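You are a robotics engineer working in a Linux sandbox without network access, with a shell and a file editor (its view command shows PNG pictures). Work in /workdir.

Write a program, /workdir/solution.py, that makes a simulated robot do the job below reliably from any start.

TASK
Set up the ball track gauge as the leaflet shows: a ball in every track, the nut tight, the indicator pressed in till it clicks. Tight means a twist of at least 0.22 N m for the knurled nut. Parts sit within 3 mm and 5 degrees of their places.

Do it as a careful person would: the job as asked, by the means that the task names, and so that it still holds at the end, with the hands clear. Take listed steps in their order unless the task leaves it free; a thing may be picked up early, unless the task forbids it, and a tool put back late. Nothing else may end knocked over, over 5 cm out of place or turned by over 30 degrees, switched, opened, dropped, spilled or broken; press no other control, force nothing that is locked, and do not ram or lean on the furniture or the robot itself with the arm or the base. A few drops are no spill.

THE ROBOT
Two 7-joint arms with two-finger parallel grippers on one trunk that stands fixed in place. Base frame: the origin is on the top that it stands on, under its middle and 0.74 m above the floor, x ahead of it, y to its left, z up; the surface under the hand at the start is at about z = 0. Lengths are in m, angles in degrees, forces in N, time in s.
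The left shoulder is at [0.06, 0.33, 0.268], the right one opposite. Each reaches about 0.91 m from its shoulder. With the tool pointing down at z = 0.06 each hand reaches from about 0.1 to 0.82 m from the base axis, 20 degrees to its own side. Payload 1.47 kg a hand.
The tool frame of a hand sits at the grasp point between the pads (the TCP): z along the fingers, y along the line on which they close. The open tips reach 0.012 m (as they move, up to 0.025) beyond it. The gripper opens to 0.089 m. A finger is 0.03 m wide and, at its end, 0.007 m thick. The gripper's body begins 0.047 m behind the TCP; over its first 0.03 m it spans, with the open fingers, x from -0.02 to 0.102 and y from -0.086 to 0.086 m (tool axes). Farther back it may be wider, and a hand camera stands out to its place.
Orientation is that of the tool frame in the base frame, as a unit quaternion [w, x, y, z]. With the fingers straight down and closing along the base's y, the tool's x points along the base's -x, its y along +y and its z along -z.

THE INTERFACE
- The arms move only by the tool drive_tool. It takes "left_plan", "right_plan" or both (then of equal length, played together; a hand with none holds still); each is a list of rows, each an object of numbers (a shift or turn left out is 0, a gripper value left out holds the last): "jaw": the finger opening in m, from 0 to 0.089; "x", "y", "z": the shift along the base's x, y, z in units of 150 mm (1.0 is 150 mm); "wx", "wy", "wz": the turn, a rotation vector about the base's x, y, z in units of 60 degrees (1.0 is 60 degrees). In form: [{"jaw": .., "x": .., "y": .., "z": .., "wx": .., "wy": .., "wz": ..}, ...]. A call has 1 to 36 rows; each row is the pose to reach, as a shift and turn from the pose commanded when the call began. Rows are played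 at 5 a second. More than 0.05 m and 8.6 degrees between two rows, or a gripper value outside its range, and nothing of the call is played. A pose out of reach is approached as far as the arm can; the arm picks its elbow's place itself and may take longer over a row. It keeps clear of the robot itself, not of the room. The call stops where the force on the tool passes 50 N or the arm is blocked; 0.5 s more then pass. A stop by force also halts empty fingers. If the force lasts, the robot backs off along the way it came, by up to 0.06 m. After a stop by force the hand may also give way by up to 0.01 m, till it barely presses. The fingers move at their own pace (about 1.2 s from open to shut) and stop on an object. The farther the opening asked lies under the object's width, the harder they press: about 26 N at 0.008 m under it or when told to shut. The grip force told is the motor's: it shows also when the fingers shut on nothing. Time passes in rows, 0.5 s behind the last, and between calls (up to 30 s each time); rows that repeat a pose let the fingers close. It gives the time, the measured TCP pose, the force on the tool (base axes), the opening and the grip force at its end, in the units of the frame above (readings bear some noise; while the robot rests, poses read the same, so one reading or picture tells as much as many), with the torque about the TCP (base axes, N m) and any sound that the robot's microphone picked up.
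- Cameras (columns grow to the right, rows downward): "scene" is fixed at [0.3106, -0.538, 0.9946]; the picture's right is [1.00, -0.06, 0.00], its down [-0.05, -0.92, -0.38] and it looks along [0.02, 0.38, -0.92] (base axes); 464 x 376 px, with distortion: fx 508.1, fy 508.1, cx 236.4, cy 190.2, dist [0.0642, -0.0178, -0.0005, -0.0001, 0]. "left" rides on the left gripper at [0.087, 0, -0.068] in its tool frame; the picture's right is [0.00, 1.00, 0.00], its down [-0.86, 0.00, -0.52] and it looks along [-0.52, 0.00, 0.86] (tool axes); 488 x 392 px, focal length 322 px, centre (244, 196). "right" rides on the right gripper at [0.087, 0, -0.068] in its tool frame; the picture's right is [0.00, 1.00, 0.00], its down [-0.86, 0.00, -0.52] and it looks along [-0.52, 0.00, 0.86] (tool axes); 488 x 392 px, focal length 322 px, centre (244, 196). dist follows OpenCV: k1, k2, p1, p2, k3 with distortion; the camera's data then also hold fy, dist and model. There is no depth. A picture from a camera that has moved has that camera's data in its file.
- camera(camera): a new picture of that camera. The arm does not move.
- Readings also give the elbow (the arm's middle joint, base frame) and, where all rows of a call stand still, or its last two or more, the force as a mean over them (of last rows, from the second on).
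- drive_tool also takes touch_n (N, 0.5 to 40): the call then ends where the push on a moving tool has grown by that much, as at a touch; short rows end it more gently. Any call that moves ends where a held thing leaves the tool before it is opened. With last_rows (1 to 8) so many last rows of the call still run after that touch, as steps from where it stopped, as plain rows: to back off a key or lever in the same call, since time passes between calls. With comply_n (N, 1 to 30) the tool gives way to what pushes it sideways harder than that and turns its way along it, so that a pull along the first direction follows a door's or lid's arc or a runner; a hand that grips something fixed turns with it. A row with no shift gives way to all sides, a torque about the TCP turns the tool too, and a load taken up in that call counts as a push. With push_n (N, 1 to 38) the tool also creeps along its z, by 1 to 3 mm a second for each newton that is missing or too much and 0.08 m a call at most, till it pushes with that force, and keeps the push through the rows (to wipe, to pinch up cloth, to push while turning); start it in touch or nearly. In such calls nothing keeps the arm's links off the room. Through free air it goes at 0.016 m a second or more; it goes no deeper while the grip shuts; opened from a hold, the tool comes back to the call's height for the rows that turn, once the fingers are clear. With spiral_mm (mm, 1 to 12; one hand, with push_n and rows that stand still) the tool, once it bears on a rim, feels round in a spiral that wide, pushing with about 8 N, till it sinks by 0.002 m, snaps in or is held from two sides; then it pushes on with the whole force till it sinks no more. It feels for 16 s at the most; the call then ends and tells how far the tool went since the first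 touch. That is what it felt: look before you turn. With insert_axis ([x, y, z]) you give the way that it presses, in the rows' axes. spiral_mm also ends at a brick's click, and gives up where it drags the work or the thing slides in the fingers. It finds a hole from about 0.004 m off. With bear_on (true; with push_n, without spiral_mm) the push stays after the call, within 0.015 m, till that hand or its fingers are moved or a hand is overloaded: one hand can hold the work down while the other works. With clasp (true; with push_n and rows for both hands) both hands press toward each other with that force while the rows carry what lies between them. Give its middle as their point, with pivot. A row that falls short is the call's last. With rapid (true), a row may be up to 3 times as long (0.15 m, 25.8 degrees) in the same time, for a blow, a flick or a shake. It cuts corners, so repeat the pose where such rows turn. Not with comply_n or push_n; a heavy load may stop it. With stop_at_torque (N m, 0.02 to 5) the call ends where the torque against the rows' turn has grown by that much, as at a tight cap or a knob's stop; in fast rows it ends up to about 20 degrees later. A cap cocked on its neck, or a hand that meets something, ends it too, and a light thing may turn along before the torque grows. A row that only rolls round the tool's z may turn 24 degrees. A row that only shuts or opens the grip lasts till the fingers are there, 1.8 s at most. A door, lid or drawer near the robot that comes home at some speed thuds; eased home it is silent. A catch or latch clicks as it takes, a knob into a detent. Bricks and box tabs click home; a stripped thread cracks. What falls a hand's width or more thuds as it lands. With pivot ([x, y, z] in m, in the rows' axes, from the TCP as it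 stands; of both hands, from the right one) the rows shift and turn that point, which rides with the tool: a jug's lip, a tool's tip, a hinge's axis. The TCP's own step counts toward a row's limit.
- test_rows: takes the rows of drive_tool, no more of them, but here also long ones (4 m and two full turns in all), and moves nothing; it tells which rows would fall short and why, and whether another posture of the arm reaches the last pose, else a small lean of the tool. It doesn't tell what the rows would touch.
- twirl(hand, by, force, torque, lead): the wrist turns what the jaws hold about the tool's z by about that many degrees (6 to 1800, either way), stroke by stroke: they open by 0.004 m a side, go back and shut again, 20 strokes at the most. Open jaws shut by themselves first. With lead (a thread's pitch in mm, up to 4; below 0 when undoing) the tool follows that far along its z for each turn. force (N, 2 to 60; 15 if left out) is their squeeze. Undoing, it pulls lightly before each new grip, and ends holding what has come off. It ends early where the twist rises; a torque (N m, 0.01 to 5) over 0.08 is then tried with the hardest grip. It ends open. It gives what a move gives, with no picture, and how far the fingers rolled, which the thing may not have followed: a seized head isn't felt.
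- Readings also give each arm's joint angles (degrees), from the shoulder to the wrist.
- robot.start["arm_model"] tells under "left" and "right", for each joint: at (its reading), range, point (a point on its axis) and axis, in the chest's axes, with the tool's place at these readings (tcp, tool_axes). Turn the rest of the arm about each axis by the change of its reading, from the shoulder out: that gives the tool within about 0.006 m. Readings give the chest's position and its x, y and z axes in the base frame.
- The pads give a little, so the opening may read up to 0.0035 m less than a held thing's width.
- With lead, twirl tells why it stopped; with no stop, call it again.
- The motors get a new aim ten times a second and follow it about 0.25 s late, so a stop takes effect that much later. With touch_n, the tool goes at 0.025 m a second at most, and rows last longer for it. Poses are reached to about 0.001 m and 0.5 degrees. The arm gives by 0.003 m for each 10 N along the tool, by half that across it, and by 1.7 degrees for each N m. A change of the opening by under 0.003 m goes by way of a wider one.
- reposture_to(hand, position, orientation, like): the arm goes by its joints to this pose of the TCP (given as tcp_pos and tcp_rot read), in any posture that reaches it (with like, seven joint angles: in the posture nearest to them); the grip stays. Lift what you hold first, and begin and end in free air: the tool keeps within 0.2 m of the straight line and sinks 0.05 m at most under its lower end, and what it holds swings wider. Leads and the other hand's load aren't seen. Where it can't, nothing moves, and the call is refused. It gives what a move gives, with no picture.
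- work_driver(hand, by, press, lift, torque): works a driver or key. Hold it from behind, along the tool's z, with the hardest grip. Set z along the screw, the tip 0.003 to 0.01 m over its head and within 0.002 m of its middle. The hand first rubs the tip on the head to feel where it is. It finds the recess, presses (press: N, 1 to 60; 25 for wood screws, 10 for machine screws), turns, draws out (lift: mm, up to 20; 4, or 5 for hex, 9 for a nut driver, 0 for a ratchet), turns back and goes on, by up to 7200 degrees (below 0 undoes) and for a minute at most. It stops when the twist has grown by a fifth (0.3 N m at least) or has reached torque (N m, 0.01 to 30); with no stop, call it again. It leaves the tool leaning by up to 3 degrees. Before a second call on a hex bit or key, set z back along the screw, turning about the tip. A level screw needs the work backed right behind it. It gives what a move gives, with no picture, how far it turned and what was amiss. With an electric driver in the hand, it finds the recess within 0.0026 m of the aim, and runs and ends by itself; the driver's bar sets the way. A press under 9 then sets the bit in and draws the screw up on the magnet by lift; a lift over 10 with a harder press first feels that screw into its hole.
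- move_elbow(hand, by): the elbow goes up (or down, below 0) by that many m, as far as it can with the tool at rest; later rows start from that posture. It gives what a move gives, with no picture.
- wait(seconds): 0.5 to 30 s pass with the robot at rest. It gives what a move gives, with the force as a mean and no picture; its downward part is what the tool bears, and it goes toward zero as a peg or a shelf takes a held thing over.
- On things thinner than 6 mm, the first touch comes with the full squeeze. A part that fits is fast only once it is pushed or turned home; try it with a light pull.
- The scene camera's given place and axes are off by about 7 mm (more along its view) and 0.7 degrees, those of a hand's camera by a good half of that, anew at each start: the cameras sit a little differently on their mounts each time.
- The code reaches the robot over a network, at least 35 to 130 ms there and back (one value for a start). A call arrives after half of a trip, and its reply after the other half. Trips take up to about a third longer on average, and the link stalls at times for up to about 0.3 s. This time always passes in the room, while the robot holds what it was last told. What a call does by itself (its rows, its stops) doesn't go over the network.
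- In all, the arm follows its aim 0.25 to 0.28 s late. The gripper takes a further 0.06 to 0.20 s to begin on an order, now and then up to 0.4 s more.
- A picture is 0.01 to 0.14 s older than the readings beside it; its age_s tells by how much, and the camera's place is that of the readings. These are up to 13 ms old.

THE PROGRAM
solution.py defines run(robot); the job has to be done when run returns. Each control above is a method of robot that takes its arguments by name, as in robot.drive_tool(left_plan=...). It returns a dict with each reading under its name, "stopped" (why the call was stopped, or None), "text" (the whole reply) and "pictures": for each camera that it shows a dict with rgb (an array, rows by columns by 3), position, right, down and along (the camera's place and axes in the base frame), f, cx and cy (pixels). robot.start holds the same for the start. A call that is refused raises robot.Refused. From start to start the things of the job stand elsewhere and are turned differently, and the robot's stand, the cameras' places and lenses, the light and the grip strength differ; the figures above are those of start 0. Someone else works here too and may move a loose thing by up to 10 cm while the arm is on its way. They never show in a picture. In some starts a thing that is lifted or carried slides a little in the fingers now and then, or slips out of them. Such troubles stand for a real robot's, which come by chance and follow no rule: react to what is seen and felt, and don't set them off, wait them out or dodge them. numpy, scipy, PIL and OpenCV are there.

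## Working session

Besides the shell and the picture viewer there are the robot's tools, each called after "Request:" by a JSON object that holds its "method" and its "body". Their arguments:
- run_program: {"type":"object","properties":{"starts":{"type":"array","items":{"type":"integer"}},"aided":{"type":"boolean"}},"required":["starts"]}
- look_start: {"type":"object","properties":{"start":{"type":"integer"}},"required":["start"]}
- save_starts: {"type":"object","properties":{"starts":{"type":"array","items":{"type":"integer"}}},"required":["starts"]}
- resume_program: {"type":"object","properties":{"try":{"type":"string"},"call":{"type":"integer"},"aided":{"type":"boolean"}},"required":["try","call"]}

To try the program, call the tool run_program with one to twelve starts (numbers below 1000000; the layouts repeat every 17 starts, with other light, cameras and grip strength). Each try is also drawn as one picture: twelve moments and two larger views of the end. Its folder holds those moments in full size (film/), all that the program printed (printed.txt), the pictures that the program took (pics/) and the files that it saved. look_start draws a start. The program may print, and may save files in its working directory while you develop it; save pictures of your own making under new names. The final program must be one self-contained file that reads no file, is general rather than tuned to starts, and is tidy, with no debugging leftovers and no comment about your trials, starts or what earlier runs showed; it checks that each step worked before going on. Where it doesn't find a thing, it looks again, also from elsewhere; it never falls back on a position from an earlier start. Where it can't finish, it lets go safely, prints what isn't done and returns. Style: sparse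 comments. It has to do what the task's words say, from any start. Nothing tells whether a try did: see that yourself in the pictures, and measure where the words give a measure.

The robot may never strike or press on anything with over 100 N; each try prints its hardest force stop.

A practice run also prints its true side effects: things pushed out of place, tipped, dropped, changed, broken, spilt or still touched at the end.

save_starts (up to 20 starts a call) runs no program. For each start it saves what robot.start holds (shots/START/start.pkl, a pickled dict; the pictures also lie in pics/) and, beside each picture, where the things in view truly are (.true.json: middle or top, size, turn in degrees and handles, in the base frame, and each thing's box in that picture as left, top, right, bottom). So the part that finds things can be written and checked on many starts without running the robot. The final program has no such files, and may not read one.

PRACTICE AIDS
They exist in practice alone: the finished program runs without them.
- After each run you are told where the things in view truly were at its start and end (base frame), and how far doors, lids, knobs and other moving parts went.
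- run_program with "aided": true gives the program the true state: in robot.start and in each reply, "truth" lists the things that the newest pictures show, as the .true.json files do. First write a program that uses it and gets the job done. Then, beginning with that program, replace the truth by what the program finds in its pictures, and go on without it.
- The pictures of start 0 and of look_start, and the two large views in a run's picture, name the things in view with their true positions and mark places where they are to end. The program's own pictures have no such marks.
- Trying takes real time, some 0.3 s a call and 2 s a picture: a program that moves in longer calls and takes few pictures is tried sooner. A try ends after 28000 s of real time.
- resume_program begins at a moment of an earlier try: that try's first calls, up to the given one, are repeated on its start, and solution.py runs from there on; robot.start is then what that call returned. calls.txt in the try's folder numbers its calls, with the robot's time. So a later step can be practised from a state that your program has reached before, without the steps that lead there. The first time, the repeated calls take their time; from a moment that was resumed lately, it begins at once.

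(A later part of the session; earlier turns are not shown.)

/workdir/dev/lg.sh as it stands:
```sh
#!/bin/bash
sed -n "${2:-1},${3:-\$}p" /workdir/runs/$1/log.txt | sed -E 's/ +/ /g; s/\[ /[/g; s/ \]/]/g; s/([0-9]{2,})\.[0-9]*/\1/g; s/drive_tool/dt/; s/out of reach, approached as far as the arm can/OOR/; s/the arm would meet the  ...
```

Request:
{"method": "run_program", "body": {"starts": [204,205,206,207,208,209,210,211,212]}}

```text
start 204: the program ran to its end; ended at 529 s after 211 calls; force stops 0; side effects: none; picture: runs/032_start204/film.png
truly, at the start (base frame, m): gauge cone middle [0.213, -0.023, 0.023], turned -111.0 degrees; steel ball middle [0.373, -0.365, 0.025], turned -115.0 degrees; steel ball middle [0.411, -0.383, 0.025], turned -115.0 degrees; steel ball middle [0.449, -0.401, 0.025], turned -115.0 degrees; steel ball middle [0.39, -0.327, 0.025], turned -115.0 degrees; steel ball middle [0.428, -0.345, 0.025], turned -115.0 degrees; steel ball middle [0.466, -0.362, 0.025], turned -115.0 degrees; ball cover middle [0.221, 0.121, 0.011], turned -133.0 degrees; round indicator middle [0.452, -0.18, 0.031], turned -50.0 degrees; leaflet middle [0.534, 0.002, 0.133], turned -50.0 degrees; ball stand middle [0.419, -0.364, 0.01], turned -25.0 degrees; indicator stand middle [0.452, -0.18, 0.013], turned -50.0 degrees
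truly, at the end (base frame, m): gauge cone middle [0.323, -0.154, 0.041], turned -144.0 degrees; steel ball middle [0.34, -0.176, 0.04], turned 160.0 degrees; steel ball middle [0.295, -0.157, 0.04], turned -72.0 degrees; steel ball middle [0.32, -0.181, 0.04], turned -26.0 degrees; steel ball middle [0.301, -0.136, 0.04], turned -161.0 degrees; ball cover middle [0.323, -0.154, 0.058], turned -171.0 degrees; knurled nut middle [0.323, -0.153, 0.077], turned -102.0 degrees; round indicator middle [0.323, -0.153, 0.093], turned -37.0 degrees; ball stand middle [0.42, -0.364, 0.01], turned -25.0 degrees
the nut is not where it was; trying again
The gauge is set up.
cpu 89 clock 529.3 calls 211 views 50

start 205: the program ran to its end; ended at 484 s after 186 calls; force stops 0; side effects: none; picture: runs/032_start205/film.png
truly, at the start (base frame, m): gauge cone middle [0.116, -0.079, 0.023], turned -133.0 degrees; steel ball middle [0.316, -0.343, 0.025], turned -152.0 degrees; steel ball middle [0.336, -0.38, 0.025], turned -152.0 degrees; steel ball middle [0.356, -0.417, 0.025], turned -152.0 degrees; steel ball middle [0.353, -0.323, 0.025], turned -152.0 degrees; steel ball middle [0.373, -0.36, 0.025], turned -152.0 degrees; steel ball middle [0.393, -0.397, 0.025], turned -152.0 degrees; ball cover middle [0.126, 0.086, 0.011], turned -142.0 degrees; knurled nut middle [0.072, -0.169, 0.008], turned -107.0 degrees; round indicator middle [0.487, -0.278, 0.031], turned -52.0 degrees; leaflet middle [0.551, 0.015, 0.133], turned -38.0 degrees; ball stand middle [0.355, -0.37, 0.01], turned -62.0 degrees; indicator stand middle [0.487, -0.278, 0.013], turned -52.0 degrees
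truly, at the end (base frame, m): gauge cone middle [0.323, -0.153, 0.041], turned 176.0 degrees; steel ball middle [0.34, -0.176, 0.04], turned -131.0 degrees; steel ball middle [0.295, -0.157, 0.04], turned -117.0 degrees; steel ball middle [0.319, -0.181, 0.04], turned -61.0 degrees; steel ball middle [0.301, -0.136, 0.04], turned 180.0 degrees; steel ball middle [0.349, -0.143, 0.04], turned -134.0 degrees; ball cover middle [0.323, -0.153, 0.058], turned 174.0 degrees; knurled nut middle [0.323, -0.153, 0.077], turned -71.0 degrees; round indicator middle [0.323, -0.153, 0.093], turned -26.0 degrees; ball stand middle [0.355, -0.37, 0.01], turned -62.0 degrees; indicator stand middle [0.487, -0.278, 0.013], turned -52.0 degrees
The gauge is set up.
cpu 55 clock 484.4 calls 186 views 38

start 206: the program ran to its end; ended at 493 s after 191 calls; force stops 0; side effects: none; picture: runs/032_start206/film.png
truly, at the start (base frame, m): gauge cone middle [0.162, -0.099, 0.023], turned 164.0 degrees; steel ball middle [0.19, -0.361, 0.025], turned -151.0 degrees; steel ball middle [0.21, -0.397, 0.025], turned -151.0 degrees; steel ball middle [0.231, -0.434, 0.025], turned -151.0 degrees; steel ball middle [0.226, -0.34, 0.025], turned -151.0 degrees; steel ball middle [0.247, -0.377, 0.025], turned -151.0 degrees; steel ball middle [0.268, -0.413, 0.025], turned -151.0 degrees; ball cover middle [0.261, 0.023, 0.011], turned 170.0 degrees; knurled nut middle [0.09, -0.04, 0.008], turned 154.0 degrees; leaflet middle [0.542, -0.097, 0.133], turned -96.0 degrees; ball stand middle [0.229, -0.387, 0.01], turned -61.0 degrees
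truly, at the end (base frame, m): gauge cone middle [0.27, -0.187, 0.041], turned 135.0 degrees; steel ball middle [0.266, -0.215, 0.04], turned -75.0 degrees; steel ball middle [0.296, -0.176, 0.04], turned -98.0 degrees; steel ball middle [0.248, -0.204, 0.04], turned -105.0 degrees; steel ball middle [0.295, -0.198, 0.04], turned -164.0 degrees; ball cover middle [0.27, -0.186, 0.058], turned 141.0 degrees; knurled nut middle [0.27, -0.187, 0.077], turned -95.0 degrees; round indicator middle [0.27, -0.187, 0.093], turned -25.0 degrees; ball stand middle [0.229, -0.387, 0.01], turned -61.0 degrees; indicator stand middle [0.356, -0.386, 0.013], turned -69.0 degrees
The gauge is set up.
cpu 53 clock 492.6 calls 191 views 38

start 207: the program ran to its end; ended at 491 s after 189 calls; force stops 0; side effects: none; picture: runs/032_start207/film.png
truly, at the start (base frame, m): gauge cone middle [0.174, -0.175, 0.023], turned -151.0 degrees; steel ball middle [0.294, -0.396, 0.025], turned -96.0 degrees; steel ball middle [0.336, -0.4, 0.025], turned -96.0 degrees; steel ball middle [0.378, -0.404, 0.025], turned -96.0 degrees; steel ball middle [0.299, -0.354, 0.025], turned -96.0 degrees; steel ball middle [0.34, -0.358, 0.025], turned -96.0 degrees; steel ball middle [0.382, -0.362, 0.025], turned -96.0 degrees; ball cover middle [0.173, 0.087, 0.011], turned -137.0 degrees; knurled nut middle [0.01, -0.112, 0.008], turned -102.0 degrees; round indicator middle [0.423, -0.249, 0.031], turned -57.0 degrees; leaflet middle [0.55, 0.023, 0.133], turned -49.0 degrees; ball stand middle [0.338, -0.379, 0.01], turned -6.0 degrees; indicator stand middle [0.423, -0.249, 0.013], turned -57.0 degrees
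truly, at the end (base frame, m): gauge cone middle [0.323, -0.154, 0.041], turned -172.0 degrees; steel ball middle [0.301, -0.136, 0.04], turned -153.0 degrees; steel ball middle [0.319, -0.181, 0.04], turned 19.0 degrees; steel ball middle [0.334, -0.127, 0.04], turned -38.0 degrees; steel ball middle [0.296, -0.157, 0.04], turned -74.0 degrees; steel ball middle [0.34, -0.176, 0.04], turned -142.0 degrees; ball cover middle [0.324, -0.154, 0.058], turned -179.0 degrees; knurled nut middle [0.323, -0.153, 0.077], turned -45.0 degrees; round indicator middle [0.323, -0.153, 0.093], turned -35.0 degrees; ball stand middle [0.338, -0.378, 0.01], turned -6.0 degrees; indicator stand middle [0.423, -0.249, 0.013], turned -57.0 degrees
The gauge is set up.
cpu 54 clock 491.4 calls 189 views 38

start 208: the program ran to its end; ended at 463 s after 176 calls; force stops 0; side effects: none; picture: runs/032_start208/film.png
truly, at the start (base frame, m): gauge cone middle [0.162, -0.219, 0.023], turned -103.0 degrees; steel ball middle [0.337, -0.35, 0.025], turned -111.0 degrees; steel ball middle [0.376, -0.365, 0.025], turned -111.0 degrees; steel ball middle [0.416, -0.38, 0.025], turned -111.0 degrees; steel ball middle [0.352, -0.31, 0.025], turned -111.0 degrees; steel ball middle [0.392, -0.325, 0.025], turned -111.0 degrees; steel ball middle [0.431, -0.341, 0.025], turned -111.0 degrees; ball cover middle [0.174, 0.083, 0.011], turned -157.0 degrees; knurled nut middle [0.153, -0.082, 0.008], turned -172.0 degrees; round indicator middle [0.433, -0.22, 0.031], turned -17.0 degrees; leaflet middle [0.571, -0.011, 0.133], turned -47.0 degrees; indicator stand middle [0.433, -0.22, 0.013], turned -17.0 degrees; ball stand middle [0.384, -0.345, 0.01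], turned -21.0 degrees
truly, at the end (base frame, m): gauge cone middle [0.323, -0.154, 0.041], turned -111.0 degrees; steel ball middle [0.34, -0.176, 0.04], turned -180.0 degrees; steel ball middle [0.295, -0.157, 0.04], turned -90.0 degrees; steel ball middle [0.319, -0.181, 0.04], turned -32.0 degrees; steel ball middle [0.301, -0.136, 0.04], turned -131.0 degrees; ball cover middle [0.324, -0.154, 0.058], turned 163.0 degrees; knurled nut middle [0.323, -0.153, 0.077], turned -121.0 degrees; round indicator middle [0.323, -0.153, 0.093], turned 1.0 degrees; ball stand middle [0.384, -0.345, 0.01], turned -21.0 degrees; indicator stand middle [0.434, -0.22, 0.013], turned -17.0 degrees
The gauge is set up.
cpu 59 clock 463.1 calls 176 views 38

start 209: the program ran to its end; ended at 548 s after 215 calls; force stops 0; side effects: none; picture: runs/032_start209/film.png
truly, at the start (base frame, m): gauge cone middle [0.165, -0.081, 0.023], turned -148.0 degrees; steel ball middle [0.166, -0.406, 0.025], turned -147.0 degrees; steel ball middle [0.189, -0.442, 0.025], turned -147.0 degrees; steel ball middle [0.212, -0.477, 0.025], turned -147.0 degrees; steel ball middle [0.201, -0.383, 0.025], turned -147.0 degrees; steel ball middle [0.224, -0.419, 0.025], turned -147.0 degrees; steel ball middle [0.247, -0.454, 0.025], turned -147.0 degrees; ball cover middle [0.361, 0.096, 0.011], turned -167.0 degrees; knurled nut middle [0.123, 0.091, 0.008], turned -149.0 degrees; round indicator middle [0.315, -0.291, 0.031], turned -100.0 degrees; leaflet middle [0.544, -0.08, 0.133], turned -86.0 degrees; ball stand middle [0.206, -0.43, 0.01], turned -57.0 degrees; indicator stand middle [0.315, -0.291, 0.013], turned -100.0 degrees
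truly, at the end (base frame, m): gauge cone middle [0.27, -0.187, 0.041], turned 178.0 degrees; steel ball middle [0.266, -0.215, 0.04], turned -3.0 degrees; steel ball middle [0.296, -0.176, 0.04], turned -88.0 degrees; steel ball middle [0.248, -0.204, 0.04], turned -54.0 degrees; steel ball middle [0.296, -0.198, 0.04], turned -167.0 degrees; ball cover middle [0.27, -0.188, 0.058], turned 178.0 degrees; knurled nut middle [0.27, -0.187, 0.077], turned -101.0 degrees; round indicator middle [0.27, -0.187, 0.093], turned -74.0 degrees; ball stand middle [0.206, -0.43, 0.01], turned -57.0 degrees; indicator stand middle [0.315, -0.291, 0.013], turned -100.0 degrees
the nut did not meet the thread; trying again
The gauge is set up.
cpu 71 clock 547.6 calls 215 views 43

start 210: the program ran to its end; ended at 499 s after 199 calls; force stops 0; side effects: none; picture: runs/032_start210/film.png
truly, at the start (base frame, m): steel ball middle [0.218, -0.4, 0.025], turned -167.0 degrees; steel ball middle [0.227, -0.441, 0.025], turned -167.0 degrees; steel ball middle [0.236, -0.482, 0.025], turned -167.0 degrees; steel ball middle [0.259, -0.391, 0.025], turned -167.0 degrees; steel ball middle [0.268, -0.432, 0.025], turned -167.0 degrees; steel ball middle [0.277, -0.473, 0.025], turned -167.0 degrees; ball cover middle [0.383, 0.098, 0.011], turned 147.0 degrees; knurled nut middle [0.221, 0.112, 0.008], turned 180.0 degrees; round indicator middle [0.367, -0.317, 0.031], turned -89.0 degrees; leaflet middle [0.529, -0.18, 0.133], turned -86.0 degrees; ball stand middle [0.247, -0.437, 0.01], turned -77.0 degrees; indicator stand middle [0.367, -0.317, 0.013], turned -89.0 degrees
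truly, at the end (base frame, m): gauge cone middle [0.27, -0.187, 0.041], turned 126.0 degrees; steel ball middle [0.267, -0.215, 0.04], turned -81.0 degrees; steel ball middle [0.296, -0.176, 0.04], turned -107.0 degrees; steel ball middle [0.248, -0.204, 0.04], turned -121.0 degrees; steel ball middle [0.296, -0.198, 0.04], turned -157.0 degrees; ball cover middle [0.271, -0.188, 0.058], turned 128.0 degrees; knurled nut middle [0.27, -0.187, 0.077], turned -127.0 degrees; round indicator middle [0.27, -0.187, 0.093], turned -57.0 degrees; ball stand middle [0.247, -0.437, 0.01], turned -77.0 degrees; indicator stand middle [0.367, -0.316, 0.013], turned -89.0 degrees; leaflet middle [0.529, -0.18, 0.133], turned -86.0 degrees
The gauge is set up.
cpu 54 clock 498.6 calls 199 views 38

start 211: the program ran to its end; ended at 472 s after 191 calls; force stops 0; side effects: none; picture: runs/032_start211/film.png
truly, at the start (base frame, m): gauge cone middle [0.148, -0.192, 0.023], turned -135.0 degrees; steel ball middle [0.268, -0.291, 0.025], turned -110.0 degrees; steel ball middle [0.307, -0.305, 0.025], turned -110.0 degrees; steel ball middle [0.347, -0.319, 0.025], turned -110.0 degrees; steel ball middle [0.282, -0.252, 0.025], turned -110.0 degrees; steel ball middle [0.321, -0.266, 0.025], turned -110.0 degrees; steel ball middle [0.361, -0.28, 0.025], turned -110.0 degrees; ball cover middle [0.159, 0.075, 0.011], turned -172.0 degrees; knurled nut middle [0.195, -0.082, 0.008], turned -154.0 degrees; round indicator middle [0.493, -0.152, 0.031], turned -65.0 degrees; leaflet middle [0.579, 0.009, 0.133], turned -47.0 degrees; ball stand middle [0.314, -0.286, 0.01], turned -20.0 degrees; indicator stand middle [0.493, -0.152, 0.013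], turned -65.0 degrees
truly, at the end (base frame, m): gauge cone middle [0.323, -0.154, 0.041], turned -157.0 degrees; steel ball middle [0.34, -0.176, 0.04], turned 174.0 degrees; steel ball middle [0.295, -0.157, 0.04], turned -128.0 degrees; steel ball middle [0.334, -0.128, 0.04], turned -19.0 degrees; steel ball middle [0.319, -0.181, 0.04], turned -43.0 degrees; steel ball middle [0.301, -0.136, 0.04], turned 169.0 degrees; steel ball middle [0.349, -0.143, 0.04], turned -98.0 degrees; ball cover middle [0.324, -0.154, 0.058], turned 144.0 degrees; knurled nut middle [0.323, -0.153, 0.077], turned -95.0 degrees; round indicator middle [0.323, -0.153, 0.093], turned -53.0 degrees; ball stand middle [0.314, -0.285, 0.01], turned -20.0 degrees
The gauge is set up.
cpu 54 clock 471.8 calls 191 views 38

start 212: the program ran to its end; ended at 468 s after 184 calls; force stops 0; side effects: none; picture: runs/032_start212/film.png
truly, at the start (base frame, m): gauge cone middle [0.222, -0.049, 0.023], turned -164.0 degrees; steel ball middle [0.226, -0.339, 0.025], turned 146.0 degrees; steel ball middle [0.203, -0.374, 0.025], turned 146.0 degrees; steel ball middle [0.179, -0.409, 0.025], turned 146.0 degrees; steel ball middle [0.261, -0.363, 0.025], turned 146.0 degrees; steel ball middle [0.237, -0.398, 0.025], turned 146.0 degrees; steel ball middle [0.214, -0.433, 0.025], turned 146.0 degrees; ball cover middle [0.416, 0.076, 0.011], turned 170.0 degrees; knurled nut middle [0.157, 0.067, 0.008], turned -151.0 degrees; round indicator middle [0.355, -0.36, 0.031], turned -97.0 degrees; leaflet middle [0.539, -0.222, 0.133], turned -95.0 degrees; ball stand middle [0.22, -0.386, 0.01], turned -124.0 degrees
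truly, at the end (base frame, m): gauge cone middle [0.27, -0.187, 0.041], turned 178.0 degrees; steel ball middle [0.266, -0.215, 0.04], turned -143.0 degrees; steel ball middle [0.248, -0.17, 0.04], turned 128.0 degrees; steel ball middle [0.296, -0.176, 0.04], turned -143.0 degrees; steel ball middle [0.248, -0.204, 0.04], turned -140.0 degrees; steel ball middle [0.267, -0.159, 0.04], turned -105.0 degrees; steel ball middle [0.296, -0.198, 0.04], turned 175.0 degrees; ball cover middle [0.27, -0.188, 0.058], turned 154.0 degrees; knurled nut middle [0.27, -0.187, 0.077], turned -107.0 degrees; round indicator middle [0.27, -0.187, 0.093], turned -57.0 degrees; ball stand middle [0.22, -0.386, 0.01], turned -124.0 degrees; indicator stand middle [0.355, -0.36, 0.013], turned -97.0 degrees; leaflet middle [0.539, -0.222, 0.133], turned -95.0 degrees
The gauge is set up.
cpu 54 clock 467.6 calls 184 views 38
```

Request:
{"method": "run_program", "body": {"starts": [213,214,215,216,217,218,219,220]}}

```text
start 213: the program ran to its end; ended at 494 s after 192 calls; force stops 0; side effects: none; picture: runs/033_start213/film.png
truly, at the start (base frame, m): gauge cone middle [0.17, -0.141, 0.023], turned 145.0 degrees; steel ball middle [0.245, -0.313, 0.025], turned 153.0 degrees; steel ball middle [0.226, -0.35, 0.025], turned 153.0 degrees; steel ball middle [0.207, -0.387, 0.025], turned 153.0 degrees; steel ball middle [0.282, -0.332, 0.025], turned 153.0 degrees; steel ball middle [0.263, -0.369, 0.025], turned 153.0 degrees; steel ball middle [0.244, -0.406, 0.025], turned 153.0 degrees; ball cover middle [0.251, 0.012, 0.011], turned -146.0 degrees; knurled nut middle [0.149, 0.074, 0.008], turned -164.0 degrees; round indicator middle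 [0.364, -0.313, 0.031], turned -90.0 degrees; leaflet middle [0.535, -0.132, 0.133], turned -88.0 degrees; indicator stand middle [0.364, -0.313, 0.013], turned -90.0 degrees
truly, at the end (base frame, m): gauge cone middle [0.27, -0.187, 0.041], turned 116.0 degrees; steel ball middle [0.266, -0.215, 0.04], turned -126.0 degrees; steel ball middle [0.247, -0.17, 0.04], turned 141.0 degrees; steel ball middle [0.296, -0.176, 0.04], turned -174.0 degrees; steel ball middle [0.247, -0.204, 0.04], turned -177.0 degrees; steel ball middle [0.266, -0.159, 0.04], turned -80.0 degrees; steel ball middle [0.296, -0.198, 0.04], turned 153.0 degrees; ball cover middle [0.271, -0.188, 0.058], turned -172.0 degrees; knurled nut middle [0.27, -0.187, 0.077], turned -124.0 degrees; round indicator middle [0.27, -0.187, 0.093], turned -59.0 degrees; ball stand middle [0.245, -0.359, 0.01], turned -117.0 degrees; indicator stand middle [0.364, -0.313, 0.013], turned -90.0 degrees
The gauge is set up.
cpu 48 clock 494.0 calls 192 views 38

start 214: the program ran to its end; ended at 455 s after 177 calls; force stops 0; side effects: none; picture: runs/033_start214/film.png
truly, at the start (base frame, m): gauge cone middle [0.157, -0.188, 0.023], turned -125.0 degrees; steel ball middle [0.304, -0.338, 0.025], turned -139.0 degrees; steel ball middle [0.332, -0.37, 0.025], turned -139.0 degrees; steel ball middle [0.359, -0.401, 0.025], turned -139.0 degrees; steel ball middle [0.336, -0.31, 0.025], turned -139.0 degrees; steel ball middle [0.363, -0.342, 0.025], turned -139.0 degrees; steel ball middle [0.391, -0.374, 0.025], turned -139.0 degrees; ball cover middle [0.29, 0.014, 0.011], turned -106.0 degrees; knurled nut middle [0.087, -0.044, 0.008], turned -105.0 degrees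; round indicator middle [0.507, -0.195, 0.031], turned -75.0 degrees; leaflet middle [0.558, 0.0, 0.133], turned -50.0 degrees; indicator stand middle [0.507, -0.195, 0.013], turned -75.0 degrees; ball stand middle [0.348, -0.356, 0.01], turned -49.0 degrees
truly, at the end (base frame, m): gauge cone middle [0.323, -0.153, 0.041], turned -146.0 degrees; steel ball middle [0.34, -0.176, 0.04], turned 151.0 degrees; steel ball middle [0.295, -0.157, 0.04], turned -121.0 degrees; steel ball middle [0.334, -0.127, 0.04], turned -45.0 degrees; steel ball middle [0.319, -0.181, 0.04], turned -79.0 degrees; steel ball middle [0.301, -0.136, 0.04], turned -176.0 degrees; ball cover middle [0.323, -0.153, 0.058], turned -128.0 degrees; knurled nut middle [0.323, -0.153, 0.077], turned 8.0 degrees; round indicator middle [0.323, -0.153, 0.093], turned -58.0 degrees; ball stand middle [0.348, -0.356, 0.01], turned -49.0 degrees
The gauge is set up.
cpu 51 clock 455.2 calls 177 views 38

start 215: the program ran to its end; ended at 482 s after 179 calls; force stops 0; side effects: none; picture: runs/033_start215/film.png
truly, at the start (base frame, m): gauge cone middle [0.173, -0.19, 0.023], turned -121.0 degrees; steel ball middle [0.282, -0.315, 0.025], turned -149.0 degrees; steel ball middle [0.304, -0.351, 0.025], turned -149.0 degrees; steel ball middle [0.325, -0.387, 0.025], turned -149.0 degrees; steel ball middle [0.318, -0.293, 0.025], turned -149.0 degrees; steel ball middle [0.34, -0.329, 0.025], turned -149.0 degrees; steel ball middle [0.361, -0.366, 0.025], turned -149.0 degrees; ball cover middle [0.114, 0.021, 0.011], turned -138.0 degrees; knurled nut middle [0.148, -0.086, 0.008], turned -103.0 degrees; round indicator middle [0.508, -0.221, 0.031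], turned -64.0 degrees; leaflet middle [0.578, -0.03, 0.133], turned -43.0 degrees; ball stand middle [0.322, -0.34, 0.01], turned -59.0 degrees; indicator stand middle [0.508, -0.221, 0.013], turned -64.0 degrees
truly, at the end (base frame, m): gauge cone middle [0.323, -0.153, 0.041], turned -142.0 degrees; steel ball middle [0.34, -0.176, 0.04], turned 148.0 degrees; steel ball middle [0.295, -0.157, 0.04], turned -142.0 degrees; steel ball middle [0.319, -0.181, 0.04], turned -98.0 degrees; steel ball middle [0.301, -0.136, 0.04], turned 178.0 degrees; steel ball middle [0.349, -0.143, 0.04], turned -136.0 degrees; ball cover middle [0.323, -0.152, 0.058], turned -172.0 degrees; knurled nut middle [0.323, -0.153, 0.077], turned -55.0 degrees; round indicator middle [0.323, -0.153, 0.093], turned -44.0 degrees; ball stand middle [0.322, -0.341, 0.01], turned -59.0 degrees
The gauge is set up.
cpu 55 clock 481.6 calls 179 views 38

start 216: the program ran to its end; ended at 482 s after 182 calls; force stops 0; side effects: none; picture: runs/033_start216/film.png
truly, at the start (base frame, m): gauge cone middle [0.16, -0.115, 0.023], turned -112.0 degrees; steel ball middle [0.263, -0.368, 0.025], turned -97.0 degrees; steel ball middle [0.305, -0.373, 0.025], turned -97.0 degrees; steel ball middle [0.347, -0.378, 0.025], turned -97.0 degrees; steel ball middle [0.269, -0.326, 0.025], turned -97.0 degrees; steel ball middle [0.31, -0.331, 0.025], turned -97.0 degrees; steel ball middle [0.352, -0.337, 0.025], turned -97.0 degrees; ball cover middle [0.185, 0.102, 0.011], turned -163.0 degrees; round indicator middle [0.509, -0.306, 0.031], turned -64.0 degrees; leaflet middle [0.56, 0.013, 0.133], turned -50.0 degrees; ball stand middle [0.308, -0.352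, 0.01], turned -7.0 degrees; indicator stand middle [0.509, -0.306, 0.013], turned -64.0 degrees
truly, at the end (base frame, m): gauge cone middle [0.323, -0.153, 0.041], turned -144.0 degrees; steel ball middle [0.34, -0.176, 0.04], turned -176.0 degrees; steel ball middle [0.295, -0.157, 0.04], turned -59.0 degrees; steel ball middle [0.319, -0.181, 0.04], turned -19.0 degrees; steel ball middle [0.301, -0.136, 0.04], turned -125.0 degrees; ball cover middle [0.322, -0.153, 0.058], turned 156.0 degrees; knurled nut middle [0.323, -0.153, 0.077], turned -48.0 degrees; round indicator middle [0.323, -0.153, 0.093], turned -33.0 degrees; ball stand middle [0.308, -0.352, 0.01], turned -7.0 degrees; indicator stand middle [0.508, -0.305, 0.013], turned -64.0 degrees
The gauge is set up.
cpu 55 clock 481.5 calls 182 views 38

start 217: the program ran to its end; ended at 480 s after 187 calls; force stops 0; side effects: none; picture: runs/033_start217/film.png
truly, at the start (base frame, m): gauge cone middle [0.215, -0.045, 0.023], turned 168.0 degrees; steel ball middle [0.174, -0.321, 0.025], turned -174.0 degrees; steel ball middle [0.178, -0.362, 0.025], turned -174.0 degrees; steel ball middle [0.183, -0.404, 0.025], turned -174.0 degrees; steel ball middle [0.216, -0.316, 0.025], turned -174.0 degrees; steel ball middle [0.22, -0.358, 0.025], turned -174.0 degrees; steel ball middle [0.225, -0.4, 0.025], turned -174.0 degrees; ball cover middle [0.181, 0.081, 0.011], turned 154.0 degrees; knurled nut middle [0.095, 0.064, 0.008], turned 149.0 degrees; round indicator middle [0.408, -0.384, 0.031], turned -90.0 degrees; leaflet middle [0.52, -0.115, 0.133], turned -88.0 degrees; ball stand middle [0.199, -0.36, 0.01], turned -84.0 degrees
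truly, at the end (base frame, m): gauge cone middle [0.27, -0.187, 0.041], turned 145.0 degrees; steel ball middle [0.266, -0.215, 0.04], turned -72.0 degrees; steel ball middle [0.248, -0.17, 0.04], turned 178.0 degrees; steel ball middle [0.296, -0.176, 0.04], turned -105.0 degrees; steel ball middle [0.248, -0.204, 0.04], turned -128.0 degrees; steel ball middle [0.266, -0.159, 0.04], turned -80.0 degrees; steel ball middle [0.296, -0.198, 0.04], turned 171.0 degrees; ball cover middle [0.271, -0.188, 0.058], turned 108.0 degrees; knurled nut middle [0.27, -0.187, 0.077], turned -176.0 degrees; round indicator middle [0.27, -0.187, 0.093], turned -47.0 degrees; ball stand middle [0.199, -0.36, 0.01], turned -84.0 degrees; indicator stand middle [0.408, -0.384, 0.013], turned -90.0 degrees
The gauge is set up.
cpu 49 clock 479.6 calls 187 views 37

start 218: the program ran to its end; ended at 478 s after 183 calls; force stops 0; side effects: none; picture: runs/033_start218/film.png
truly, at the start (base frame, m): gauge cone middle [0.146, -0.08, 0.023], turned 165.0 degrees; steel ball middle [0.216, -0.409, 0.025], turned -162.0 degrees; steel ball middle [0.229, -0.449, 0.025], turned -162.0 degrees; steel ball middle [0.242, -0.489, 0.025], turned -162.0 degrees; steel ball middle [0.256, -0.396, 0.025], turned -162.0 degrees; steel ball middle [0.269, -0.436, 0.025], turned -162.0 degrees; steel ball middle [0.282, -0.476, 0.025], turned -162.0 degrees; ball cover middle [0.374, 0.11, 0.011], turned -170.0 degrees; knurled nut middle [0.33, -0.031, 0.008], turned -145.0 degrees; round indicator middle [0.371, -0.335, 0.031], turned -59.0 degrees; leaflet middle [0.528, -0.153, 0.133], turned -90.0 degrees; indicator stand middle [0.371, -0.335, 0.013],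 turned -59.0 degrees; ball stand middle [0.249, -0.442, 0.01], turned -72.0 degrees
truly, at the end (base frame, m): gauge cone middle [0.27, -0.187, 0.041], turned 131.0 degrees; steel ball middle [0.266, -0.215, 0.04], turned -72.0 degrees; steel ball middle [0.247, -0.17, 0.04], turned -145.0 degrees; steel ball middle [0.296, -0.176, 0.04], turned -105.0 degrees; steel ball middle [0.247, -0.204, 0.04], turned -103.0 degrees; steel ball middle [0.266, -0.159, 0.04], turned -5.0 degrees; steel ball middle [0.296, -0.198, 0.04], turned -150.0 degrees; ball cover middle [0.271, -0.188, 0.058], turned 171.0 degrees; knurled nut middle [0.27, -0.187, 0.077], turned -70.0 degrees; round indicator middle [0.27, -0.187, 0.093], turned -24.0 degrees; ball stand middle [0.249, -0.443, 0.01], turned -72.0 degrees; indicator stand middle [0.371, -0.335, 0.013], turned -59.0 degrees
The gauge is set up.
cpu 51 clock 477.6 calls 183 views 38

start 219: the program ran to its end; ended at 541 s after 209 calls; force stops 0; side effects: none; picture: runs/033_start219/film.png
truly, at the start (base frame, m): gauge cone middle [0.135, -0.13, 0.023], turned 166.0 degrees; steel ball middle [0.215, -0.329, 0.025], turned 179.0 degrees; steel ball middle [0.214, -0.371, 0.025], turned 179.0 degrees; steel ball middle [0.213, -0.413, 0.025], turned 179.0 degrees; steel ball middle [0.257, -0.33, 0.025], turned 179.0 degrees; steel ball middle [0.256, -0.372, 0.025], turned 179.0 degrees; steel ball middle [0.255, -0.414, 0.025], turned 179.0 degrees; ball cover middle [0.321, 0.093, 0.011], turned -155.0 degrees; knurled nut middle [0.228, 0.02, 0.008], turned 173.0 degrees; round indicator middle [0.37, -0.321, 0.031], turned -110.0 degrees; leaflet middle [0.551, -0.103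, 0.133], turned -96.0 degrees; indicator stand middle [0.37, -0.321, 0.013], turned -110.0 degrees
truly, at the end (base frame, m): gauge cone middle [0.27, -0.187, 0.041], turned 125.0 degrees; steel ball middle [0.267, -0.215, 0.04], turned -99.0 degrees; steel ball middle [0.248, -0.17, 0.04], turned 170.0 degrees; steel ball middle [0.296, -0.176, 0.04], turned 173.0 degrees; steel ball middle [0.248, -0.204, 0.04], turned -142.0 degrees; steel ball middle [0.267, -0.159, 0.04], turned -45.0 degrees; steel ball middle [0.296, -0.198, 0.04], turned 147.0 degrees; ball cover middle [0.271, -0.188, 0.058], turned 179.0 degrees; knurled nut middle [0.27, -0.187, 0.077], turned -128.0 degrees; round indicator middle [0.27, -0.187, 0.093], turned -78.0 degrees; ball stand middle [0.235, -0.372, 0.01], turned -91.0 degrees; indicator stand middle [0.369, -0.321, 0.013], turned -110.0 degrees
the cone is not where it was; trying again
The gauge is set up.
cpu 89 clock 541.4 calls 209 views 50

start 220: the program ran to its end; ended at 459 s after 180 calls; force stops 0; side effects: none; picture: runs/033_start220/film.png
truly, at the start (base frame, m): gauge cone middle [0.124, -0.128, 0.023], turned -110.0 degrees; ball cover middle [0.159, 0.219, 0.011], turned -152.0 degrees; knurled nut middle [0.14, 0.086, 0.008], turned -128.0 degrees; round indicator middle [0.412, -0.163, 0.031], turned -53.0 degrees; leaflet middle [0.534, 0.017, 0.133], turned -44.0 degrees; indicator stand middle [0.412, -0.163, 0.013], turned -53.0 degrees; ball stand middle [0.22, -0.219, 0.01], turned -36.0 degrees
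truly, at the end (base frame, m): gauge cone middle [0.252, -0.083, 0.041], turned -127.0 degrees; steel ball middle [0.27, -0.105, 0.04], turned -57.0 degrees; steel ball middle [0.225, -0.086, 0.04], turned -175.0 degrees; steel ball middle [0.263, -0.057, 0.04], turned -98.0 degrees; steel ball middle [0.249, -0.111, 0.04], turned -91.0 degrees; steel ball middle [0.279, -0.072, 0.04], turned -148.0 degrees; ball cover middle [0.252, -0.083, 0.058], turned -179.0 degrees; knurled nut middle [0.252, -0.083, 0.077], turned -70.0 degrees; round indicator middle [0.252, -0.083, 0.093], turned -27.0 degrees; ball stand middle [0.22, -0.219, 0.01], turned -36.0 degrees; indicator stand middle [0.412, -0.163, 0.013], turned -53.0 degrees
The gauge is set up.
cpu 52 clock 458.5 calls 180 views 38
```

```bash
cd /workdir; grep -n "nut" runs/032_start209/log.txt | head -40 | cut -c1-220; echo; dev/lg.sh 032_start209 | sed -n '/grasp nut/,$p' | head -60
```

```text
14:  60.1 c18 v6 spot nut [122.2  88.4   0. ] 0.91
15:  60.1 c18 v6 confirm nut [121.5  90.5   0. ] 0.78 0.90
69: 296.2 c146 v31 grasp nut 1 [ 81.69   0.42   0.   180.    -0.     0.  ] [ 48.3  -1.9   6.5 123.9   0.   58.3  -0.3]
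70: 298.8 c148 v32 confirm nut [121.5  90.6   0. ] 0.77 0.84
71: 302.8 c150 v33 confirm nut [121.7  91.1   0. ] 0.63 0.69
73: 305.4 c152 v33 closed nut 34.00 33.50
75: 321.5 c158 v33 inserted nut [ 270.2 -186.8   69.4] [ 1.38  0.58 -3.6 ] 
79: 331.2 c163 v33 laid nut [ 454.3 -399.1    7.8] [ 0. -0.  1.] True [ 14.2   9.3 -23.2 143.6   7.9  28.   -5.8]
80: 335.3 c166 v33 PRINT the nut did not meet the thread; trying again
82: 344.6 c172 v36 located nut [ 456.1 -400.     0.2]
83: 344.6 c173 v36 grasp nut 1 [-10.03   0.4    0.   182.03   0.23  -0.74] [ 13.6  -4.9 -18.7 135.5  -1.9  49.1 -63.9]
84: 362.1 c175 v37 confirm nut [ 456.  -399.9    0.2] 0.77 0.88
85: 366.1 c177 v38 confirm nut [ 456.5 -399.9    0.2] 0.67 0.83
87: 368.8 c179 v38 closed nut 32.50 33.50
89: 381.8 c185 v38 inserted nut [ 269.2 -187.6   73.3] [ 0.42 -0.21  0.33] 
92: 519.4 c195 v39 on post nut [ 268.9 -187.2   68.6] 0.83 [ 0.12  0.15 -0.41]

 296 c146 v31 grasp nut 1 [81 0.42 0. 180 -0. 0.] [48 -1.9 6.5 123 0. 58 -0.3]
 298 c148 v32 confirm nut [121 90 0.] 0.77 0.84
 302 c150 v33 confirm nut [121 91 0.] 0.63 0.69
 302 c150 v33 miss [0.49 0.35 0.42]
 305 c152 v33 closed nut 34 33
 321 c158 v33 dt push_n=8,spiral_mm=3 went: [0.0006, 0.0003, -0.0042] | STOP 2 (): it sank and bears again, or is held from two sides; right [270 -187 98] F [0.4, 1.5, 0.5] w 0.0332
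 321 c158 v33 inserted nut [270 -186 69] [1.38 0.58 -3.6] 
 322 c159 v33 dt touch_n=10 STOP 2 (): the force on the tool changed by as much as was asked; the commanded pose now lies on the row's line, as far along as the tool got right [269 -187 98] F [-0.1, 0.3, 0.6] w
 322 c160 v33 bed [-10 0.4 0.03 180 0. -0.22] -0.22
 331 c163 v33 dt touch_n=2 STOP 3 (): the force on the tool changed by as much as was asked; the commanded pose now lies on the row's line, as far along as the tool got right [454 -399 36] F [-0.5, 0.1, 0.1] w 
 331 c163 v33 laid nut [454 -399 7.8] [0. -0. 1.] True [14 9.3 -23 143 7.9 28 -5.8]
 335 c166 v33 PRINT the nut did not meet the thread; trying again
 344 c172 v36 examined [454 -399 14] 0.91 [456 -399 8.03] [-0.01 -0. 1.]
 344 c172 v36 located nut [456 -400 0.2]
 344 c173 v36 grasp nut 1 [-10 0.4 0. 182 0.23 -0.74] [13 -4.9 -18 135 -1.9 49 -63]
 362 c175 v37 confirm nut [456 -399 0.2] 0.77 0.88
 366 c177 v38 confirm nut [456 -399 0.2] 0.67 0.83
 366 c177 v38 miss [-0.05 0.01 0.19]
 368 c179 v38 closed nut 32 33
 381 c185 v38 dt push_n=8,spiral_mm=3 went: [-0.0002, -0.0002, -0.0002] | STOP 2 (): it sank and bears again, or is held from two sides; right [269 -187 101] F [-0.7, 1.2, 1.2] w 0.0325
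 381 c185 v38 inserted nut [269 -187 73] [0.42 -0.21 0.33] 
 442 c190 v38 twirl by=900,force=15,torque=0.3,lead=1.0 fingers rolled: 900 | strokes: 6 right [269 -187 100] F [0.0, -0.2, 0.6] w 0.0488
 513 c191 v38 twirl by=900,force=15,torque=0.3,lead=1.0 fingers rolled: 838 | strokes: 7 | stopped: the twist at the wrist rose to the torque asked for right [270 -187 97] F [0.2, -1.0, 0.2] w 0.0488
 519 c195 v39 on post nut [268 -187 68] 0.83 [0.12 0.15 -0.41]
 519 c196 v39 grasp indicator 1 [8.86 0.26 0.01 180 0. 0.] [29 -48 4.6 164 4.2 58 -3.3]
 522 c198 v40 confirm indicator [314 -290 14] 0.79 0.92
 526 c201 v41 confirm indicator [314 -290 14] 0.77 0.96
 526 c201 v41 miss [0.37 -0.13 0.28]
 529 c203 v41 closed indicator 40 40
 538 c209 v41 dt push_n=6,spiral_mm=3 went: [-0.0001, -0.0003, -0.0007] | heard: snap | STOP 2 (): it sank and bears again, or is held from two sides; right [269 -187 115] F [0.9, 0.2, 0.2] w 0.0407
 538 c209 v41 inserted indicator [269 -187 75] [0.95 0.19 -0.6] heard: snap
 543 c213 v42 on post indicator [268 -187 76] 0.80 [0.14 0.03 -0.27]
 543 c213 v42 PRINT The gauge is set up.
```

```bash
cd /workdir; sed -n 150,168p runs/032_start209/calls.txt | cut -c1-260; ls runs/032_start209 runs/032_start209/film; grep -h "inserted nut\|closed nut" runs/03[23]_*/log.txt | cut -c1-120; grep -h -B1 "inserted nut" runs/03[23]_*/log.txt | grep -o "went: \[[^]]*\]"
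```

```text
150 302.9 s camera
151 304.5 s drive_tool
152 305.4 s drive_tool
153 307.0 s drive_tool
154 307.1 s test_rows
155 311.4 s drive_tool
156 312.6 s drive_tool
157 313.4 s drive_tool
158 321.5 s drive_tool
159 322.5 s drive_tool
160 323.8 s test_rows
161 327.9 s drive_tool
162 330.1 s drive_tool
163 331.2 s drive_tool
164 332.4 s drive_tool
165 334.1 s drive_tool
166 335.3 s drive_tool
167 338.4 s drive_tool
168 338.5 s camera
runs/032_start209:
calls.txt
film
film.png
joints.pkl
log.txt
pics
printed.txt
solution.py
views.pkl

runs/032_start209/film:
00_0s.png
01_21s.png
02_75s.png
03_102s.png
04_127s.png
05_153s.png
06_192s.png
07_227s.png
08_268s.png
09_322s.png
10_442s.png
11_548s.png
 356.6 c177 v45 closed nut 32.80 33.50
 369.8 c182 v45 inserted nut [ 323.8 -153.1   72.4] [ 0.36  0.31 -0.58] 
 305.8 c151 v33 closed nut 33.70 33.50
 321.9 c158 v33 inserted nut [ 323.7 -153.    72.9] [ 0.11  0.97 -0.12] 
 312.6 c156 v33 closed nut 32.30 33.50
 325.9 c162 v33 inserted nut [ 269.9 -187.4   73.6] [-0.09  0.46  0.6 ] 
 295.9 c152 v33 closed nut 32.40 33.50
 323.2 c158 v33 inserted nut [ 324.3 -153.4   72. ] [ 1.5  -1.21 -1.  ] 
 288.9 c143 v33 closed nut 33.60 33.50
 303.0 c148 v33 inserted nut [ 324.3 -152.5   72.3] [ 0.05  0.58 -0.7 ] 
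 305.4 c152 v33 closed nut 34.00 33.50
 321.5 c158 v33 inserted nut [ 270.2 -186.8   69.4] [ 1.38  0.58 -3.6 ] 
 368.8 c179 v38 closed nut 32.50 33.50
 381.8 c185 v38 inserted nut [ 269.2 -187.6   73.3] [ 0.42 -0.21  0.33] 
 318.6 c163 v33 closed nut 32.50 33.50
 332.4 c169 v33 inserted nut [ 270.3 -186.8   73.3] [ 1.13 -0.23  0.3 ] 
 285.1 c156 v33 closed nut 32.30 33.50
 308.7 c161 v33 inserted nut [ 323.4 -153.2   72. ] [-0.3   0.19 -1.  ] 
 280.3 c150 v33 closed nut 33.60 33.50
 301.3 c155 v33 inserted nut [ 270.2 -186.7   69.9] [-0.1   1.46 -3.09] 
 310.4 c157 v33 closed nut 33.60 33.50
 326.5 c163 v33 inserted nut [ 270.9 -186.5   71.7] [ 0.52 -0.64 -1.3 ] 
 277.7 c144 v33 closed nut 33.30 33.50
 291.6 c149 v33 inserted nut [ 323.8 -153.3   73.1] [0.3  0.43 0.1 ] 
 289.1 c143 v33 closed nut 33.10 33.50
 313.6 c148 v33 inserted nut [ 323.5 -153.1   72.7] [-0.23  1.08 -0.3 ] 
 301.6 c148 v33 closed nut 33.30 33.50
 315.7 c154 v33 inserted nut [ 323.9 -153.    71.9] [ 0.15 -0.07 -1.1 ] 
 298.4 c150 v32 closed nut 33.20 33.50
 312.4 c156 v32 inserted nut [ 270.7 -186.5   71.9] [ 0.29  1.49 -1.09] 
 295.5 c145 v33 closed nut 33.40 33.50
 308.9 c151 v33 inserted nut [ 270.2 -186.8   73.1] [ 1.26 -0.41  0.1 ] 
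 365.5 c173 v45 closed nut 32.50 33.50
 377.3 c181 v45 inserted nut [ 269.8 -187.1   73.4] [-0.57  0.94  0.4 ] 
 281.2 c147 v33 closed nut 33.40 33.50
 293.6 c152 v33 inserted nut [253.2 -82.2  71.4] [-0.25  0.31 -1.6 ] 
went: [0.0002, 0.0003, -0.0003]
went: [-0.0001, -0.0001, -0.0003]
went: [-0.0001, 0.0001, -0.0002]
went: [0.0002, -0.0007, -0.0005]
went: [0.0001, 0.0, -0.0011]
went: [0.0006, 0.0003, -0.0042]
went: [-0.0002, -0.0002, -0.0002]
went: [-0.0001, 0.0, -0.0001]
went: [0.0, 0.0, -0.0011]
went: [0.0004, 0.0005, -0.0031]
went: [0.0001, -0.0001, -0.0017]
went: [0.0, 0.0, -0.0003]
went: [0.0, 0.0, -0.0008]
went: [0.0, 0.0001, -0.0012]
went: [0.0001, 0.0001, -0.0009]
went: [0.0, 0.0001, -0.0004]
went: [-0.001, 0.0001, -0.0122]
went: [-0.0003, 0.0, -0.0014]
```

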